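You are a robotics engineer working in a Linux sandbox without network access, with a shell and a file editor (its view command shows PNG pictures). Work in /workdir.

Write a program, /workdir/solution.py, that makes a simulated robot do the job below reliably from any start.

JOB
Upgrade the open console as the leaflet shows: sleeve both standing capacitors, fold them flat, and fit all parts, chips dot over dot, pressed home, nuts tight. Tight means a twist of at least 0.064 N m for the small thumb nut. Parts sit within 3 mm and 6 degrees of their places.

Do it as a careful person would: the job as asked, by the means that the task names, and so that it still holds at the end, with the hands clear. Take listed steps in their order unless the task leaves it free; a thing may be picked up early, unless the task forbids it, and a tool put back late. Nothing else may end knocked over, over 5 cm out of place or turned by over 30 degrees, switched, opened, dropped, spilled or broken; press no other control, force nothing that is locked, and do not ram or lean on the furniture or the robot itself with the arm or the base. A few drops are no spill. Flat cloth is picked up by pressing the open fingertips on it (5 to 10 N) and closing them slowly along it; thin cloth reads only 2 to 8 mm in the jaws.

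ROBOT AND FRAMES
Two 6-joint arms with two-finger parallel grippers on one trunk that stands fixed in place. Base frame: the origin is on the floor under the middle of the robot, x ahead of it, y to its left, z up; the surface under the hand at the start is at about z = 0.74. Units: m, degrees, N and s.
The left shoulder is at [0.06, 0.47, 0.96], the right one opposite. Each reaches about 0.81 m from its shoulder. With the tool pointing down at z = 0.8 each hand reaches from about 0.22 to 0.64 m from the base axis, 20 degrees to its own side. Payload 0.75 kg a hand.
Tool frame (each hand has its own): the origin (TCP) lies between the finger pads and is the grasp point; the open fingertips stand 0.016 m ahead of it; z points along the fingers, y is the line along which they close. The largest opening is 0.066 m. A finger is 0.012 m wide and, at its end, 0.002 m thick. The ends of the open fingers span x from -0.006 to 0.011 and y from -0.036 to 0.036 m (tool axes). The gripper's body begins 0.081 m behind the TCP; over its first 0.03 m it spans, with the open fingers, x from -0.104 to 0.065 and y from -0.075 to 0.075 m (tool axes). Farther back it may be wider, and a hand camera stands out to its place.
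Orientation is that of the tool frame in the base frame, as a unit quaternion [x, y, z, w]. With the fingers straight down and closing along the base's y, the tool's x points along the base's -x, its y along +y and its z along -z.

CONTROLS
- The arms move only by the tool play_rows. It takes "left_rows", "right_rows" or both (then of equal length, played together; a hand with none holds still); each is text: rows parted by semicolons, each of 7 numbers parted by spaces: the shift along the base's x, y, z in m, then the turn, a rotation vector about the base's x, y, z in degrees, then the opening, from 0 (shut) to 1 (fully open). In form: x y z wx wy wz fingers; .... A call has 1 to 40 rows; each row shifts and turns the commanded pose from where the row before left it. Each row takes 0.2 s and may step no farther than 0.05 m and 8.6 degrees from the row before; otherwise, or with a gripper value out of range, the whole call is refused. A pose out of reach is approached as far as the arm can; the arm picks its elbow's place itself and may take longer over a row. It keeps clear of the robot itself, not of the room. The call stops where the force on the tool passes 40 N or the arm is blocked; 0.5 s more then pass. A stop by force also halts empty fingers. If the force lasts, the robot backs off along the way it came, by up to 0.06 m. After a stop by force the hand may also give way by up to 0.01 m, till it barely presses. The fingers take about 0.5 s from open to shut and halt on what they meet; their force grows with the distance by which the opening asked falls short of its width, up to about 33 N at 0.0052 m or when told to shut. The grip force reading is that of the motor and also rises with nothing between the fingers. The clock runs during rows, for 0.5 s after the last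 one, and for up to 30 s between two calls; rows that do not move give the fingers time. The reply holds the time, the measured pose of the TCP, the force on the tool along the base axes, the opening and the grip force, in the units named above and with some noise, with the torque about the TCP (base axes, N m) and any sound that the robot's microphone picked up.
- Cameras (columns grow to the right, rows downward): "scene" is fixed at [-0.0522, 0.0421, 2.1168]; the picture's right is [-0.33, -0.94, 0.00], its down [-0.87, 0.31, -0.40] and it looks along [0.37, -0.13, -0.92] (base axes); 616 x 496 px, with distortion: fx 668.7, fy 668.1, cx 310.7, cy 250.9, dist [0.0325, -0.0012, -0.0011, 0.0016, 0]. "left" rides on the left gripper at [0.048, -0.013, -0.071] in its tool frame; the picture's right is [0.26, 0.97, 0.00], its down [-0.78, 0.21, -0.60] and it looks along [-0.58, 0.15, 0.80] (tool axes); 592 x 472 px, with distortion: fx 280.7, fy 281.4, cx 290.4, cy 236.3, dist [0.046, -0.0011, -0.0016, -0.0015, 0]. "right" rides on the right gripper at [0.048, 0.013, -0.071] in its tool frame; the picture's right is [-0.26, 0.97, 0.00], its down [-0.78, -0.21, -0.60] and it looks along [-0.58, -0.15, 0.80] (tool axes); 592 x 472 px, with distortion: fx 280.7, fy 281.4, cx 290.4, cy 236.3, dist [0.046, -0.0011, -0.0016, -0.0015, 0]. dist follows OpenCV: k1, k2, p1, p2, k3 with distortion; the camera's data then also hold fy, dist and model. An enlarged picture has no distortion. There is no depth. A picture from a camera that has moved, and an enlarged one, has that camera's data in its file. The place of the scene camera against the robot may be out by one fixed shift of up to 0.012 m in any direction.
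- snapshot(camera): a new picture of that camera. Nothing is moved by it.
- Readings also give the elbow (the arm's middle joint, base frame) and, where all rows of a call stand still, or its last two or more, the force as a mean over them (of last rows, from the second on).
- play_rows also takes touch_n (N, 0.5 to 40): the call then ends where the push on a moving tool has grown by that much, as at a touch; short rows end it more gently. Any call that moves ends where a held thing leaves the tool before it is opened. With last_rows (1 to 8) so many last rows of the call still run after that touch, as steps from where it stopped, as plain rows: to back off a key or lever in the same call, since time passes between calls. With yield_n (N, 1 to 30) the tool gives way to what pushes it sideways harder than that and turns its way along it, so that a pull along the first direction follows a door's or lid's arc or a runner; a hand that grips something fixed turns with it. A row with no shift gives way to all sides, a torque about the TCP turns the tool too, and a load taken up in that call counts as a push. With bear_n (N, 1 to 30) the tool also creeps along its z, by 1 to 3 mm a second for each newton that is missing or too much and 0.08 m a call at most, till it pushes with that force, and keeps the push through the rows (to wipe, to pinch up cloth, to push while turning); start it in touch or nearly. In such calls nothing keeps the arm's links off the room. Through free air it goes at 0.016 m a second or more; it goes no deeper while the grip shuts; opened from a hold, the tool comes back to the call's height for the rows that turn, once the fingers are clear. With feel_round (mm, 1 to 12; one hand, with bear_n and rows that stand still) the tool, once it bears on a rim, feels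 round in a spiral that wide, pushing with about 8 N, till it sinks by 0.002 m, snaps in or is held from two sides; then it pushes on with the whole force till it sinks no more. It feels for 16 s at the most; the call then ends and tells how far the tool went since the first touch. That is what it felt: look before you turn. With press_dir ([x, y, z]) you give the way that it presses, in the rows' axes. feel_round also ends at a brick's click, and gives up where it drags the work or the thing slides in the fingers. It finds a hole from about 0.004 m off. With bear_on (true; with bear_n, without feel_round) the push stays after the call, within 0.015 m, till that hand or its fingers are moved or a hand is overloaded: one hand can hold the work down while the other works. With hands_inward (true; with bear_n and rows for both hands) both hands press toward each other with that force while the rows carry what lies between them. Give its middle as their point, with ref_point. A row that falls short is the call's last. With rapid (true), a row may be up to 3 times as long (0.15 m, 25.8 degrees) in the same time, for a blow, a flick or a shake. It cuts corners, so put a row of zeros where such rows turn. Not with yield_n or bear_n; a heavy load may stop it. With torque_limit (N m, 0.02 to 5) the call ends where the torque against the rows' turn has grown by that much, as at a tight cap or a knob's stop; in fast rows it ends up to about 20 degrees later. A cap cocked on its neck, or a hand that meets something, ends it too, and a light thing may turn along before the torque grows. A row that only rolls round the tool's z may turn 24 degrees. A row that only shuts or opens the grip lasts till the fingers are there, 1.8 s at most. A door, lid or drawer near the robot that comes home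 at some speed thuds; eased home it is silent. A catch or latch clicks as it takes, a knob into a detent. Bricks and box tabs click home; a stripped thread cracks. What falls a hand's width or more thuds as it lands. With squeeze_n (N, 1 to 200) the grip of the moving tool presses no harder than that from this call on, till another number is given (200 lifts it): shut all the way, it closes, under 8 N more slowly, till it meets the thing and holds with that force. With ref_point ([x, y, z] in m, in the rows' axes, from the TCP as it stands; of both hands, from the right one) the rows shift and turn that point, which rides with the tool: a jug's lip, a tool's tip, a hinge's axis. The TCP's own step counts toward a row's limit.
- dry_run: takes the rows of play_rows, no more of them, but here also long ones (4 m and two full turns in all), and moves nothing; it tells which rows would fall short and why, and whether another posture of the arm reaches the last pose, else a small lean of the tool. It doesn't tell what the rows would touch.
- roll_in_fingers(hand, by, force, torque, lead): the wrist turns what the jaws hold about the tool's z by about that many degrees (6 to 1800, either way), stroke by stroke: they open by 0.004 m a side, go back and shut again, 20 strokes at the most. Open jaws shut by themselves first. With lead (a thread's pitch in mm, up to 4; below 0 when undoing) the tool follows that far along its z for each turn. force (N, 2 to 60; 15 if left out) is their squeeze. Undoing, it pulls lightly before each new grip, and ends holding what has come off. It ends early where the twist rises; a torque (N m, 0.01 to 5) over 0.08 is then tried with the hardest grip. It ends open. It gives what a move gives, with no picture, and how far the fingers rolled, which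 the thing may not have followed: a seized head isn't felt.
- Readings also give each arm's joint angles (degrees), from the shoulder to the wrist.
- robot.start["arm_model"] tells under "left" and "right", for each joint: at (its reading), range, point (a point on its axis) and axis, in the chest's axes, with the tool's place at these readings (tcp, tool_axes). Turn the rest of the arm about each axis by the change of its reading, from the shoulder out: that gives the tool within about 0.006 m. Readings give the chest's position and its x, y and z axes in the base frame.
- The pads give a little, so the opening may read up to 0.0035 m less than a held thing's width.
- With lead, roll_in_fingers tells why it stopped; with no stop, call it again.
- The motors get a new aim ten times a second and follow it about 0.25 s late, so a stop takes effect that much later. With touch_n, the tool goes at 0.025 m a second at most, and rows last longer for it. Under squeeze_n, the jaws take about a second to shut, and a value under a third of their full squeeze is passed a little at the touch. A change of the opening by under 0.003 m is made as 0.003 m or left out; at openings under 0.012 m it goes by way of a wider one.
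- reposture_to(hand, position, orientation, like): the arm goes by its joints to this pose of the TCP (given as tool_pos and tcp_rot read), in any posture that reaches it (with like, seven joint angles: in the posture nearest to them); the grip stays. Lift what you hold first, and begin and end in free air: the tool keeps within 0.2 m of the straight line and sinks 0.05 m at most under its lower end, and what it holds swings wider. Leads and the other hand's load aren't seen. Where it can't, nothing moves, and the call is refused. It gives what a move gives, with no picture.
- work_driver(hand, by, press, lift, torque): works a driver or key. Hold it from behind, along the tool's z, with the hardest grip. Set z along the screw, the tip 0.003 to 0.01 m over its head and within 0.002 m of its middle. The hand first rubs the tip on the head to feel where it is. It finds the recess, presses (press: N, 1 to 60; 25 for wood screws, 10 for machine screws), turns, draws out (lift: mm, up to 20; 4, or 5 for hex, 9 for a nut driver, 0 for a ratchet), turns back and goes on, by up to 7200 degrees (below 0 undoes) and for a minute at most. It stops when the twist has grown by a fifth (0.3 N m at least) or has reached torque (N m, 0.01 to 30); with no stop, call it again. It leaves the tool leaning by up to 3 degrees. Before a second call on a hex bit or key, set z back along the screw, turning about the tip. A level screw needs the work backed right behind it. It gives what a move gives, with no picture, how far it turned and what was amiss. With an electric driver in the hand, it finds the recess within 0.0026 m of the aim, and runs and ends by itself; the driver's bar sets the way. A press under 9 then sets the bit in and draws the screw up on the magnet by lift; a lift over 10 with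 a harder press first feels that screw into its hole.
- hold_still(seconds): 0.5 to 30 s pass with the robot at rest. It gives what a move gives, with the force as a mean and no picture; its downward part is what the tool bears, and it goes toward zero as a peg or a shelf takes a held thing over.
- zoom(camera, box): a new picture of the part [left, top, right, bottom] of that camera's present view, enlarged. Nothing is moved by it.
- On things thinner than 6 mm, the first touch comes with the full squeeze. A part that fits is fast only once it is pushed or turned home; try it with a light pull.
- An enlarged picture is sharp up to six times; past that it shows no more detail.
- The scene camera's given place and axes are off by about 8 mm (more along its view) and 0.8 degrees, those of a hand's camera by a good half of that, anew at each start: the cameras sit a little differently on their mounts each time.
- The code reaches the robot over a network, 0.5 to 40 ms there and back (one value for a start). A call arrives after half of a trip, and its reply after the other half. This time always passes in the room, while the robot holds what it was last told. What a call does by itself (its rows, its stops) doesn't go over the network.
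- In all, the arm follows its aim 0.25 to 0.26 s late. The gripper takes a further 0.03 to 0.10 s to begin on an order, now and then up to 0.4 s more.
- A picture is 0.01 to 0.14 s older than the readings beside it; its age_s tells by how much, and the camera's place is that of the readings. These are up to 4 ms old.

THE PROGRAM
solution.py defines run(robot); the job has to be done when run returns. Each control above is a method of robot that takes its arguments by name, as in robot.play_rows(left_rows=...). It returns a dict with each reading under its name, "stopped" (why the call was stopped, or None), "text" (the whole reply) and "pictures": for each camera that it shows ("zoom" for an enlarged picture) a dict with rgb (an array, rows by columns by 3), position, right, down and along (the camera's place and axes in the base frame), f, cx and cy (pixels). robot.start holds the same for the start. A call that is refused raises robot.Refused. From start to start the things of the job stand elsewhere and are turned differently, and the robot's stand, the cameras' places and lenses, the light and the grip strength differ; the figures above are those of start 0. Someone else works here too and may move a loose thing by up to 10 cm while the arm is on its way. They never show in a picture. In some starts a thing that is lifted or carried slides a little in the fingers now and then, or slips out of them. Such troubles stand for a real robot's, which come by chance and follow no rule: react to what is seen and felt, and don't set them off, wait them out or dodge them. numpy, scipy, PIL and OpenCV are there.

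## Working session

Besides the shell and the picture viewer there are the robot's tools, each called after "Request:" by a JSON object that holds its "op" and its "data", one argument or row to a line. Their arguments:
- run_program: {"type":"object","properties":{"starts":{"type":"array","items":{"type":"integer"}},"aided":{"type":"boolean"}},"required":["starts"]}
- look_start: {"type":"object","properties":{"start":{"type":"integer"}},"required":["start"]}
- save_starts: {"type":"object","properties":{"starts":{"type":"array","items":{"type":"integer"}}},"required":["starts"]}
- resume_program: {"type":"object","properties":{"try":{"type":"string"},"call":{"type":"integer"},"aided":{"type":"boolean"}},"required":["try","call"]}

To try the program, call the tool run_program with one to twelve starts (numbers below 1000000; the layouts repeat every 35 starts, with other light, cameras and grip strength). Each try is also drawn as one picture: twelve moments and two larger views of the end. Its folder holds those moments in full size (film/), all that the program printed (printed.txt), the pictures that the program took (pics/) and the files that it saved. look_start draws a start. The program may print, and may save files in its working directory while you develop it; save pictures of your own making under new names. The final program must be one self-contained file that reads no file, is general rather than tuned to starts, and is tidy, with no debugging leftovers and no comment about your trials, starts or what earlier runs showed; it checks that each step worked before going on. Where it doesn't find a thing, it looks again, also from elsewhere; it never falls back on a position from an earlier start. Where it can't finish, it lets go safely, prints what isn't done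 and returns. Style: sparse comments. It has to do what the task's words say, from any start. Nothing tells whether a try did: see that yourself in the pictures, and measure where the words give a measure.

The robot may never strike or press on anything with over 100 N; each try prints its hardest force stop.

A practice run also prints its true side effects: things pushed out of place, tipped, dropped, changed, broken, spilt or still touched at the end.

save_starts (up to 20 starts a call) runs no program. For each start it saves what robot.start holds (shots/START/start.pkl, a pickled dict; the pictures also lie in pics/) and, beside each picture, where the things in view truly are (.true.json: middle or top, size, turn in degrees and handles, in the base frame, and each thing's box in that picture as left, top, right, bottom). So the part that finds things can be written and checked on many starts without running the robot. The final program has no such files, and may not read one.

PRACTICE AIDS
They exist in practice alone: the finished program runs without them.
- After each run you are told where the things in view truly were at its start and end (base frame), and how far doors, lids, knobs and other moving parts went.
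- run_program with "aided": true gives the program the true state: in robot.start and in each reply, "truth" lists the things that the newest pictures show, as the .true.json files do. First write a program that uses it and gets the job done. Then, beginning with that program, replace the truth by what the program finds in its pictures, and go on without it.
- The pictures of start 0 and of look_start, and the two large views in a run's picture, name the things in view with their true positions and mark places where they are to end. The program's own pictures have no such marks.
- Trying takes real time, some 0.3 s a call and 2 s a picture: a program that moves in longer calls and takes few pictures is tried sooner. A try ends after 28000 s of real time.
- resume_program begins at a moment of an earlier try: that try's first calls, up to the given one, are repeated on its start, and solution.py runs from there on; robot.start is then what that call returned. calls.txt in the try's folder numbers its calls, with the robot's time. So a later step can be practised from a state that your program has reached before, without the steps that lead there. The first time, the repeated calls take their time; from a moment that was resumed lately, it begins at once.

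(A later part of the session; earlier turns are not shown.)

```bash
cd /workdir; for s in 35 79 83; do echo "=== $s"; cut -c1-220 runs/008_start$s/log.txt | head -120; tail -15 runs/008_start$s/printed.txt | cut -c1-200; done
```

```text
=== 35
[6 6s] mount 1.85 [ 49.47  12.32 -73.3 ]
[10 10s] mount 1.84 [ 40.51 -10.73 -67.59]
[13 16s] find [np.float64(0.6417163556552123), np.float64(0.6413956156194861), np.float64(0.31513325510867224), np.float64(0.25436294950454)] 1606.86
[16 22s] cal 0.74 1268.71 [ 3.56 -3.9   0.32 -0.   -0.2  -0.05]
[19 27s] cal 0.79 830.86 [-0.21  0.2   0.26  0.2   0.18 -0.06]
[23 39s] cal 0.8 968.11 [ 0.49 -0.51  0.51  0.06 -0.04  0.  ]
[26 44s] cal 0.8 849.45 [ 0.2  -0.34  0.24 -0.01 -0.25 -0.11]
[29 49s] cal 0.71 1569.32 [-0.34 -0.42 -0.31 -0.05  0.25  0.08]
[32 55s] cal 0.82 1321.09 [ 0.02 -0.12  0.04 -0.03 -0.03 -0.03]
[32 55s] calibrated right [-0.06 -0.15  0.51  1.16 -0.45 -0.81] [ 6.17 -2.88  1.04 -0.   -0.   -0.01] [435.5  -74.41 745.     0.     0.     1.54]
[36 67s] find [np.float64(0.6898464309794052), np.float64(0.7035032705458054), np.float64(0.3351265161836823), np.float64(0.28071955355265943)] 1456.77
[39 73s] cal 0.75 1824.17 [ 3.15 -4.26 -3.51  0.19 -0.87  0.78]
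[42 81s] cal 0.76 1067.83 [ 0.21 -0.61 -0.1   0.26 -0.03  0.04]
[45 87s] cal 0.9 917.01 [ 0.14 -0.    0.18 -0.16 -0.07 -0.05]
[48 92s] cal 0.87 794.05 [ 0.11  0.11  0.24  0.02 -0.03 -0.04]
[51 96s] cal 0.86 748.49 [ 0.27 -0.34 -0.34  0.05 -0.17  0.01]
[54 103s] cal 0.76 1544.71 [ 0.03 -0.01  0.17  0.12  0.09 -0.02]
[54 103s] calibrated left [-0.04 -0.07  0.13  1.39 -0.28 -1.25] [-3.18 -3.74  0.57 -0.    0.   -0.01] [435.5  -74.41 745.     0.     0.     1.54]
[55 110s] square 938.89 [433.96 -69.39 745.     0.     0.     1.55]
[55 110s] true console [434. -70. 745.]
[57 116s] desc 20 [0.06 1.06 1.23] [-0.06  0.06 -0.51 -0.22 -0.03  0.15]
[58 117s] desc 12 [ 0.55 -0.99 -1.9 ] [ 0.   -0.11 -0.5  -0.13  0.    0.18]
[59 118s] desc 7 [-0.62 -0.6  -2.17] [ 0.   -0.26 -0.57 -0.15 -0.    0.16]
[60 119s] desc 4 [-0.69 -0.15 -1.26] [-0.03 -0.34 -0.62 -0.17 -0.02  0.13]
[61 120s] desc 3 [1.47 2.67 1.46] [-0.09 -0.55 -0.04 -0.2   0.14  0.09]
[62 120s] desc 2 [-0.32  0.32 -0.02] [-0.12 -0.55 -0.02 -0.22  0.13  0.06]
[63 122s] q [ 47.28  60.33  45.77   4.32  54.69 125.31]
[64 123s] push 1 [-0.49  0.02  1.93] [-2.47 -3.05 10.36] [-0.06  0.22 -0.27  0.1   0.08 -0.34] [ 0.02 -0.   -0.23]
[65 124s] push 0 [-0.47  0.12  1.92] [-6.58 -7.08 11.58] [-0.04  0.33 -0.29  0.02  0.04 -0.23] [ 0.08 -0.   -0.17]
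[66 126s] push -1 [0.   0.56 1.79] [-4.78 -5.32 13.  ] [-0.05  0.46 -0.46  0.02  0.34 -0.24] [ 0.27 -0.18 -0.2 ]
[67 127s] push -2 [-0.17  0.55  1.93] [-16.85 -18.3   10.79] [-0.12  0.58 -0.44  0.28  0.17 -0.36] [ 0.1  -0.3  -0.15]
[68 128s] push -3 [-0.18  0.55  1.93] [-16.11 -17.31  11.49] [-0.12  0.67 -0.43  0.27  0.07 -0.31] [ 0.1  -0.31 -0.1 ]
[69 130s] push -4 [0.16 0.67 2.08] [-24.4  -26.65  10.93] [-0.08  0.7  -0.26  0.21 -0.11 -0.3 ] [ 0.15 -0.28 -0.12]
[70 131s] push -6 [0.27 0.89 1.81] [-15.77 -17.19  13.19] [-0.09  0.8  -0.13  0.22 -0.34 -0.32] [ 0.16 -0.28 -0.12]
[71 132s] push -8 [0.57 1.21 1.94] [-17.17 -18.44  14.15] [-0.08  0.99 -0.12  0.19 -0.42 -0.32] [ 0.28 -0.34 -0.13]
[72 134s] push -10 [1.29 1.99 1.95] [-11.5  -12.44  14.71] [-0.08  1.16 -0.15  0.18 -0.25 -0.16] [ 0.48 -0.6   0.01]
[73 135s] push -13 [1.95 2.45 2.05] [-13.21 -13.71  16.18] [-0.06  1.47 -0.21  0.18 -0.25 -0.2 ] [ 0.66 -0.75 -0.05]
[74 136s] push -16 [3.21 3.78 1.8 ] [-26.64 -28.53  19.4 ] [-0.06  1.42  0.37  0.18 -0.53 -0.3 ] [ 0.87 -0.89 -0.12]
[75 138s] push -20 [3.31 3.85 1.84] [-23.23 -24.96  20.26] [-0.05  1.82  0.37  0.2  -0.91 -0.34] [ 0.89 -0.9  -0.12]
[76 139s] push -24 [5.2  5.41 2.06] [-19.   -20.89  22.01] [ 0.05  2.17  0.29 -0.11 -0.49 -0.02] [ 1.52 -1.26 -0.05]
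[77 140s] push -28 [6.67 7.12 2.13] [-25.67 -27.69  23.41] [ 0.02  2.23  0.9  -0.02 -0.82 -0.04] [ 1.72 -1.55  0.02]
[78 141s] push -20 [5.49 4.81 2.27] [2.54 2.84 8.  ] [ 0.02  2.02 -0.19  0.16  0.32  0.09] [ 1.44 -1.62  0.09]
[79 143s] push -10 [3.46 1.64 2.11] [1.6  1.54 4.15] [ 0.07  1.5  -0.99  0.14  0.98  0.21] [ 0.93 -1.21  0.09]
[80 144s] push -5 [ 0.92 -0.97  2.1 ] [ -9.35 -11.     2.64] [ 0.06  1.09 -0.87  0.2   0.19  0.17] [ 0.13 -0.48  0.14]
[81 145s] push 0 [ 0.23 -2.48  2.49] [-14.49 -16.42   0.87] [ 0.03  0.69 -0.85  0.51  0.1  -0.44] [-0.3  -0.18 -0.3 ]
[82 147s] push 3 [ 1.12 -1.73  5.41] [-6.31 -7.4   0.87] [ 0.04  0.46 -0.44  0.5   0.06 -0.41] [-0.2  -0.28 -0.29]
[83 148s] push 6 [ 0.93 -1.89  5.83] [-5.82 -6.91 -0.54] [ 0.04  0.22 -0.43  0.47  0.21 -0.37] [-0.26 -0.22 -0.28]
[86 154s] desc 20 [-1.12  0.44 -1.01] [ 0.08 -0.07 -0.4  -0.03  0.28  0.17]
[87 155s] desc 12 [-1.08  0.4   0.22] [-0.02 -0.   -0.49 -0.07  0.26  0.15]
[88 156s] desc 7 [-1.11 -0.51 -1.11] [-0.09 -0.06 -0.61 -0.08  0.23  0.14]
[89 157s] desc 4 [ 1.21  0.23 -1.9 ] [-0.02 -0.41 -0.31 -0.03  0.29  0.15]
[90 158s] desc 3 [ 0.93 -0.36  1.19] [ 0.06 -0.28 -0.32  0.02  0.27  0.16]
[91 159s] desc 2 [ 0.02 -0.48 -0.2 ] [ 0.09 -0.27 -0.39  0.03  0.27  0.15]
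[92 160s] q [53.45 47.17 67.15 -1.22 65.74 53.82]
[93 162s] push 1 [-1.23 -0.28  0.57] [-2.88 -3.35  1.1 ] [-0.02  0.05 -0.19 -0.19 -0.   -0.1 ] [-0.01  0.23 -0.16]
[94 163s] push 0 [-1.13 -0.16  0.58] [-2.1  -2.31  2.54] [-0.01  0.14 -0.15 -0.21 -0.09 -0.09] [ 0.03  0.22 -0.17]
[95 164s] push -1 [-1.04  0.01  0.6 ] [-2.79 -2.88  3.48] [-0.01  0.23 -0.11 -0.21 -0.18 -0.09] [ 0.06  0.2  -0.17]
[96 165s] push -2 [-0.99  0.19  0.58] [-2.92 -3.38  4.4 ] [-0.02  0.28 -0.01 -0.21 -0.35 -0.1 ] [ 0.06  0.2  -0.17]
[97 167s] push -3 [-0.87  0.28  0.59] [0.62 1.56 5.52] [-0.02  0.37  0.02 -0.19 -0.44 -0.1 ] [ 0.07  0.16 -0.16]
[98 168s] push -4 [-0.85  0.3   0.47] [1.07 1.81 9.03] [-0.02  0.47  0.01 -0.19 -0.5  -0.1 ] [ 0.09  0.14 -0.16]
[99 169s] push -6 [-0.89  0.38  0.48] [ 5.18  6.71 13.5 ] [ 0.    0.71 -0.03 -0.27 -0.62 -0.08] [ 0.19  0.16 -0.19]
[100 171s] push -8 [-0.8   0.47  0.49] [ 3.45  5.31 14.73] [ 0.    0.9   0.02 -0.27 -0.84 -0.08] [ 0.21  0.15 -0.19]
[101 172s] push -10 [-0.86  0.45  0.48] [-5.5  -8.07 12.54] [-0.02  1.1   0.05 -0.23 -1.08 -0.09] [ 0.19  0.13 -0.17]
[102 173s] push -13 [-0.73  0.53  0.46] [-0.14 -0.99 16.43] [-0.03  1.4   0.09 -0.19 -1.37 -0.1 ] [ 0.2   0.07 -0.16]
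[103 175s] push -16 [-0.68  0.7   0.33] [-1.47 -2.66 21.34] [-0.05  1.67  0.16 -0.13 -1.7  -0.08] [ 0.18  0.01 -0.08]
[104 176s] push -20 [-0.55  0.89  0.3 ] [-3.62 -5.86 25.7 ] [-0.06  2.09  0.18 -0.11 -2.05 -0.09] [ 0.24 -0.05 -0.07]
[105 177s] push -24 [0.02 1.2  0.29] [-3.87 -5.75 30.63] [-0.01  2.56  0.1  -0.18 -2.21 -0.05] [ 0.46 -0.14 -0.12]
[106 178s] stop stopped in row 3 (right hand): the force on the tool passed its limit at 41 N (the readings are from after the stop); the commanded pose is now the measured one [-0.26  3.16  0.6 ]
[114 195s] drag 2 [-3.12 -1.84 -2.31] [-6.29 -4.96  1.91]
[115 196s] drag 4 [-3.03 -1.65 -2.35] [-7.43 -5.95  2.34]
[116 198s] drag 6 [-2.75 -1.49 -2.22] [-11.8  -10.41   5.58]
[117 199s] drag 8 [-2.41 -1.05 -2.39] [-12.64  -9.79   5.71]
[118 200s] drag 10 [-0.62  0.81 -2.23] [-12.31  -8.71   4.88]
[119 202s] drag 13 [ 0.57  1.66 -2.27] [-11.64  -6.03   2.61]
[120 203s] drag 16 [ 2.61  3.06 -2.19] [-12.18  -5.39   2.59]
[121 204s] drag 20 [ 5.43  4.89 -2.04] [-12.73  -3.99   2.49]
=== 79
[6 6s] mount 1.91 [ 48.06  11.54 -65.8 ]
[10 10s] mount 1.83 [ 46.14 -13.59 -68.63]
[13 16s] find [np.float64(0.30830894345527127), np.float64(0.28117260474994676), np.float64(0.7217970647130687), np.float64(0.7201568986454278)] 1671.18
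[16 22s] cal 0.87 1294.5 [-4.   -1.32  0.16 -2.28  1.09  1.68]
[20 34s] cal 0.83 1374.45 [-1.32 -0.39  0.31 -0.08  0.4   0.08]
[23 40s] cal 0.81 1297.96 [ 0.07  0.31  0.21 -0.08 -0.07 -0.01]
[26 44s] cal 0.82 850.82 [-0.23 -0.44  0.12 -0.05 -0.03  0.04]
[29 49s] cal 0.81 1256.37 [ 0.02  0.05  0.09 -0.09 -0.1  -0.01]
[32 54s] cal 0.86 928.41 [ 0.16 -0.13 -0.15 -0.1   0.08  0.03]
[32 54s] calibrated right [-0.24  0.08  0.13  3.91  1.93 -4.1 ] [40.63 26.02  0.82 -0.   -0.   -0.09] [494.25 -54.85 745.    -0.    -0.    -1.64]
[36 69s] find [np.float64(0.3109082258648835), np.float64(0.273041238249545), np.float64(0.6830815467199567), np.float64(0.6831061940240934)] 1701.3
[39 77s] cal 0.7 1736.79 [ 5.5  -0.8   3.53 -0.03 -1.09 -0.5 ]
[42 82s] cal 0.68 1578.47 [ 0.44  0.13  0.14  0.06 -0.04 -0.03]
[45 87s] cal 0.8 1133.37 [ 0.52  0.51  0.34 -0.08 -0.18 -0.06]
[48 91s] cal 0.79 1158.32 [ 0.23  0.02  0.02 -0.26 -0.18  0.01]
[51 99s] cal 0.67 1550.66 [-0.44 -0.07 -0.24 -0.23  0.18 -0.03]
[54 103s] cal 0.73 1561.98 [-0.02 -0.09 -0.12 -0.11  0.18 -0.  ]
[54 103s] calibrated left [ 0.03 -0.04  0.49  0.4   0.17  1.92] [28.38 30.21 -0.43  0.   -0.   -0.07] [494.25 -54.85 745.    -0.    -0.    -1.64]
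[54 103s] Traceback (most recent call last):
  File "/workdir/dev/exp1.py", line 84, in run
    b,e=setup(robot)
        ~~~~~^^^^^^^
  File "/workdir/dev/exp1.py", line 8, in setup
    b=Hands(robot);b.prepare();spy.log('true console',o.console[:3,3])
                   ~~~~~~~~~^^
  File "/workdir/src/f_bench.py", line 190, in prepare
    self.park(arm)
    ~~~~~~~~~^^^^^
  File "/workdir/src/f_bench.py", line 114, in park
    travel(arm, self.parking(arm), self.terrain())
    ~~~~~~^^^^^^^^^^^^^^^^^^^^^^^^^^^^^^^^^^^^^^^^
  File "/workdir/src/e_room.py", line 125, in travel
    raise Trouble('no free way for the arm')
d_arm.Trouble: no free way for the arm

=== 83
[6 6s] mount 1.92 [ 47.92  13.19 -74.41]
[10 10s] mount 1.88 [ 44.89  -9.9  -67.74]
[13 15s] find [np.float64(0.2992631791206104), np.float64(0.2917325794936887), np.float64(0.7323320887436761), np.float64(0.7316224741476172)] 1653.99
[16 21s] cal 0.87 1127.21 [ 2.02  2.39 -2.01  0.42 -1.21 -0.68]
[19 26s] cal 0.87 1057.38 [-0.64 -0.38  0.33 -0.27 -0.08 -0.2 ]
[23 38s] cal 0.84 961.53 [ 0.74  0.89 -0.22 -0.12 -0.41 -0.11]
[26 43s] cal 0.83 987.54 [ 0.15  0.34 -0.09  0.02 -0.19 -0.01]
[29 50s] cal 0.82 1449.41 [ 0.24 -0.53  0.   -0.17 -0.    0.03]
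[32 55s] cal 0.86 1214.28 [-0.36 -0.41  0.25 -0.15  0.15  0.05]
[32 55s] calibrated right [ 0.17  0.29 -0.25 -3.59 -0.63  1.66] [-28.56  -2.44   0.26  -0.     0.     0.04] [458.93 -41.25 745.     0.     0.    -1.54]
[36 66s] find [np.float64(0.28093536377705874), np.float64(0.25423185601192383), np.float64(0.5998616568859095), np.float64(0.6051510456636037)] 1696.54
[39 71s] cal 0.71 1444.28 [ 6.43 -1.6  -0.05 -0.07 -0.09 -0.02]
[42 81s] cal 0.76 1367.86 [ 0.58 -0.23  0.5  -0.17 -0.03  0.04]
[45 87s] cal 0.72 1159.37 [-0.09  0.11 -0.15 -0.22 -0.22 -0.1 ]
[48 94s] cal 0.67 1511.14 [-0.62 -0.13 -0.12 -0.36  0.16 -0.05]
[51 99s] cal 0.75 1429.83 [-0.02 -0.01 -0.43 -0.36  0.05  0.02]
[54 106s] cal 0.76 940.94 [ 0.01 -0.03  0.03 -0.12 -0.22 -0.1 ]
[54 106s] calibrated left [ 0.08  0.23  0.07 -2.88 -2.11 -1.92] [-11.88   0.71  -1.75   0.01  -0.01   0.05] [458.93 -41.25 745.     0.     0.    -1.54]
[55 113s] square 937.36 [480.58 -54.74 745.    -0.    -0.    -1.58]
[55 113s] true console [475. -50. 745.]
[55 113s] plan memory chip left final 1.77 0.18 0.88 0.7 tip [-0.37  0.    6.65] z [ 0.26  0.   -0.97] y [0. 1. 0.]
[58 117s] refit memory chip 0.55 175.25 [10.04  0.1  -0.93  0.51 -0.22 -0.74]
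[61 120s] refit memory chip 0.8 175.25 [-1.97  0.18 -0.41 -0.21 -0.02 -0.18]
[64 123s] at grasp [-0.   -0.62  0.34]
[66 125s] gripped 15.5 15.6 14.8
[67 127s] lifted 15.5
[70 132s] held 0.78 147.88 [-1.74  0.21 -1.91  0.12 -0.45  0.04]
[72 133s] held 0.89 128.91 [-2.01  0.18 -1.12 -0.1  -0.7   0.21]
[72 133s] console 0.66 532.59 [ 0.16 -0.14 -0.15 -0.03  0.12 -0.15]
[72 133s] err [ 2.79 -1.92 19.36  0.03 -0.45 -0.54]
[73 135s] went 13 [-1.08  1.67 13.    0.13  0.19  0.17]
[75 136s] held 0.84 127.25 [-2.04  0.17 -1.22 -0.03 -1.14  0.25]
[75 136s] console 0.67 486.28 [-0.06  0.08  0.12  0.02  0.07  0.01]
[75 136s] err [-0.84  1.82 13.    0.1  -0.23  0.08]
[76 138s] went 8 [-0.56  2.08  8.96  0.07 -0.25  0.2 ]
[78 139s] held 0.86 127.69 [-1.98  0.18 -1.18 -0.09 -0.62  0.27]
[78 139s] console 0.66 486.88 [ 0.37  0.19  0.15  0.01 -0.05  0.07]
[78 139s] err [-0.87  1.85  8.89  0.12  0.37  0.12]
[79 141s] went 6.5 [-0.6  -2.16  2.77 -0.22  0.06 -0.29]
[81 143s] step 5.0 [ 1.63 -0.09  6.14  0.13 -0.33 -0.03] F [-12.7   14.84  -0.23] 15.5 []
[82 145s] step 4.0 [ 2.15  1.08  6.44  0.36 -0.52  0.14] F [-13.43  15.91   4.56] 15.5 []
[83 146s] step 3.0 [ 2.03  1.48  5.43  0.46 -0.62  0.15] F [-8.94 10.43  6.66] 15.5 []
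[84 147s] step 2.0 [ 0.78  0.33  2.36  0.11 -0.33  0.15] F [-17.82  21.36   5.58] 15.5 []
[85 149s] step 1.0 [ 0.69  0.15  1.3   0.06 -0.33  0.12] F [-20.76  24.08   5.68] 15.5 []
[86 150s] step -0.0 [ 0.68  0.15  1.21  0.06 -0.33  0.12] F [-13.59  15.81   7.09] 15.5 []
[87 151s] step -2.0 [ 0.69  0.13  1.22  0.03 -0.34  0.14] F [-13.16  16.07   9.37] 15.5 []
[88 153s] step -4.0 [ 0.84  0.26  1.01  0.02 -0.34  0.13] F [-13.76  16.72  11.68] 15.5 []
[89 154s] step -6.0 [ 0.94  0.31  1.1   0.09 -0.46  0.05] F [-7.92 10.   15.9 ] 15.5 []
[90 155s] step -8.0 [ 0.94  0.28  1.1   0.07 -0.49  0.07] F [-9.09 11.53 16.71] 15.5 []
[91 157s] step -10.0 [ 1.19  0.44  1.11  0.12 -0.55  0.02] F [-18.02  22.45  17.25] 15.5 []
[92 158s] step -12.0 [ 1.7   0.5   0.94  0.23 -0.7  -0.21] F [-13.18  16.9   19.91] 15.5 []
[93 159s] step -14.0 [ 1.72  0.5   0.82  0.23 -0.74 -0.18] F [-11.47  14.89  23.34] 15.5 []
[94 161s] step -16.0 [ 1.91  0.6   0.95  0.25 -0.76 -0.18] F [-21.93  27.75  23.07] 15.5 []
[96 162s] held 0.8 118.5 [-2.    0.1  -1.21 -0.01 -0.71  0.41]
[96 162s] console 0.61 436.07 [ 0.38  0.16 -0.14 -0.08 -0.01 -0.05]
[96 162s] pressed [ 1.68  0.31  1.18  0.3  -0.89 -0.29]
[97 164s] relaxed [ 1.03 -0.09  1.22  0.18 -0.85 -0.37]
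[102 168s] console 0.66 502.88 [ 0.17  0.38 -0.25 -0.04 -0.04 -0.03]
[102 168s] RESULT memory chip 0.82 [0.53 0.04 1.36] [ 0.21 -0.47 -0.28]
[102 168s] plan memory chip left final 0.95 0.11 0.46 0.39 tip [0.  0.  5.8] z [ 0.  0. -1.] y [-0. -1. -0.]
[105 173s] refit memory chip 0.75 160.63 [ 0.85 -7.91 -1.35 -0.26  0.07 -0.07]
[108 176s] refit memory chip 0.75 177.79 [-0.37 -0.2   0.36 -0.02 -0.11  0.05]
[111 179s] at grasp [-0.22  0.93  0.31]
[113 182s] gripped 15.3 15.6 13.9
[114 183s] lifted 15.3
[117 192s] held 0.78 147.52 [ 0.03  0.17 -1.2  -0.48  0.16 -0.27]
[119 193s] held 0.85 121.08 [-0.21  0.16 -0.57 -0.06 -0.57 -0.26]
[119 193s] console 0.72 254.63 [ 0.28 -0.4   0.04 -0.15 -0.27 -0.12]
[119 193s] err [ 1.21 -1.06 17.22 -0.01  0.6   0.42]
[120 195s] went 13 [-4.67 -0.94  8.79 -0.55  0.72  0.11]
[122 196s] held 0.87 121.71 [-0.21  0.15 -0.4  -0.06 -1.18 -0.12]
[122 196s] console 0.73 237.66 [-0.39  0.42 -0.25 -0.13 -0.25  0.11]
[122 196s] err [-4.46 -1.17  9.06 -0.56  1.31 -0.15]
[123 198s] went 8 [-0.17  0.99  8.83  0.23  0.15 -0.08]
[125 199s] held 0.87 123.58 [-0.24  0.13 -0.42 -0.07 -0.78 -0.22]
[125 199s] console 0.73 237.27 [ 0.09 -0.27 -0.23 -0.12 -0.26 -0.08]
[125 199s] err [-0.05  1.17  9.04  0.22 -0.25  0.1 ]
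[126 200s] went 6.5 [ 3.06 -1.53  7.56  0.02 -0.2  -0.2 ]
[128 203s] step 5.0 [-0.83  0.03  4.5   0.23  0.24 -0.03] F [  9.6  -12.68   1.33] 15.1 []
[129 204s] step 4.0 [-1.1  -0.2   2.7   0.11  0.35 -0.02] F [ 6.35 -9.45  1.28] 15.1 []
[130 205s] step 3.0 [-1.09 -0.25  1.61  0.07  0.38 -0.02] F [ 6.14 -9.68  1.89] 15.1 []
[131 207s] step 2.0 [-0.84 -0.11  1.15  0.11  0.28 -0.01] F [  9.2  -12.24   2.91] 15.1 []
[132 208s] step 1.0 [-0.79 -0.04  1.2   0.11  0.28  0.12] F [ 1.47 -2.84  3.94] 15.1 []
[133 210s] step -0.0 [-0.49  0.41  0.93  0.24  0.2   0.17] F [ 10.99 -14.63   5.57] 15.1 []
[134 211s] step -2.0 [-0.29  0.37  0.79  0.19  0.11  0.15] F [  9.21 -11.71   7.43] 15.1 []
[135 212s] step -4.0 [-0.16  0.34  0.71  0.15  0.05  0.17] F [ 2.9  -5.24  8.17] 15.1 []
[136 214s] step -6.0 [-0.12  0.36  0.69  0.15  0.03  0.12] F [ 6.29 -8.77 10.69] 15.1 []
[137 215s] step -8.0 [-0.08  0.43  0.53  0.18  0.    0.12] F [ 5.83 -7.7  13.91] 15.1 []
[138 216s] step -10.0 [ 0.07  0.49  0.51  0.21 -0.04  0.12] F [ 3.78 -5.21 17.  ] 15.1 []
[139 218s] step -12.0 [ 0.17  0.4   0.5   0.2  -0.05  0.12] F [ 2.   -3.52 18.12] 15.1 []
[140 219s] step -14.0 [ 0.42  0.56  0.51  0.26 -0.09  0.04] F [-3.28  2.83 19.05] 15.1 []
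[141 220s] step -16.0 [ 0.43  0.52  0.41  0.23 -0.12  0.06] F [-0.93  0.34 20.83] 15.1 []
[143 221s] held 0.86 129.22 [-0.21  0.24 -0.82 -0.   -1.23 -0.26]
[143 221s] console 0.71 183.26 [ 1.01  0.06 -0.06 -0.02 -0.17 -0.1 ]
[143 221s] pressed [-0.44  0.22  0.63  0.18  0.21  0.21]
[144 223s] relaxed [-0.84  0.36  0.74  0.15  0.28  0.25]
[149 227s] console 0.77 215.4 [ 0.38  0.36 -0.32 -0.1  -0.12 -0.01]
[149 227s] RESULT memory chip 0.85 [0.04 0.11 1.86] [-0.68 -0.36 -0.03]
```

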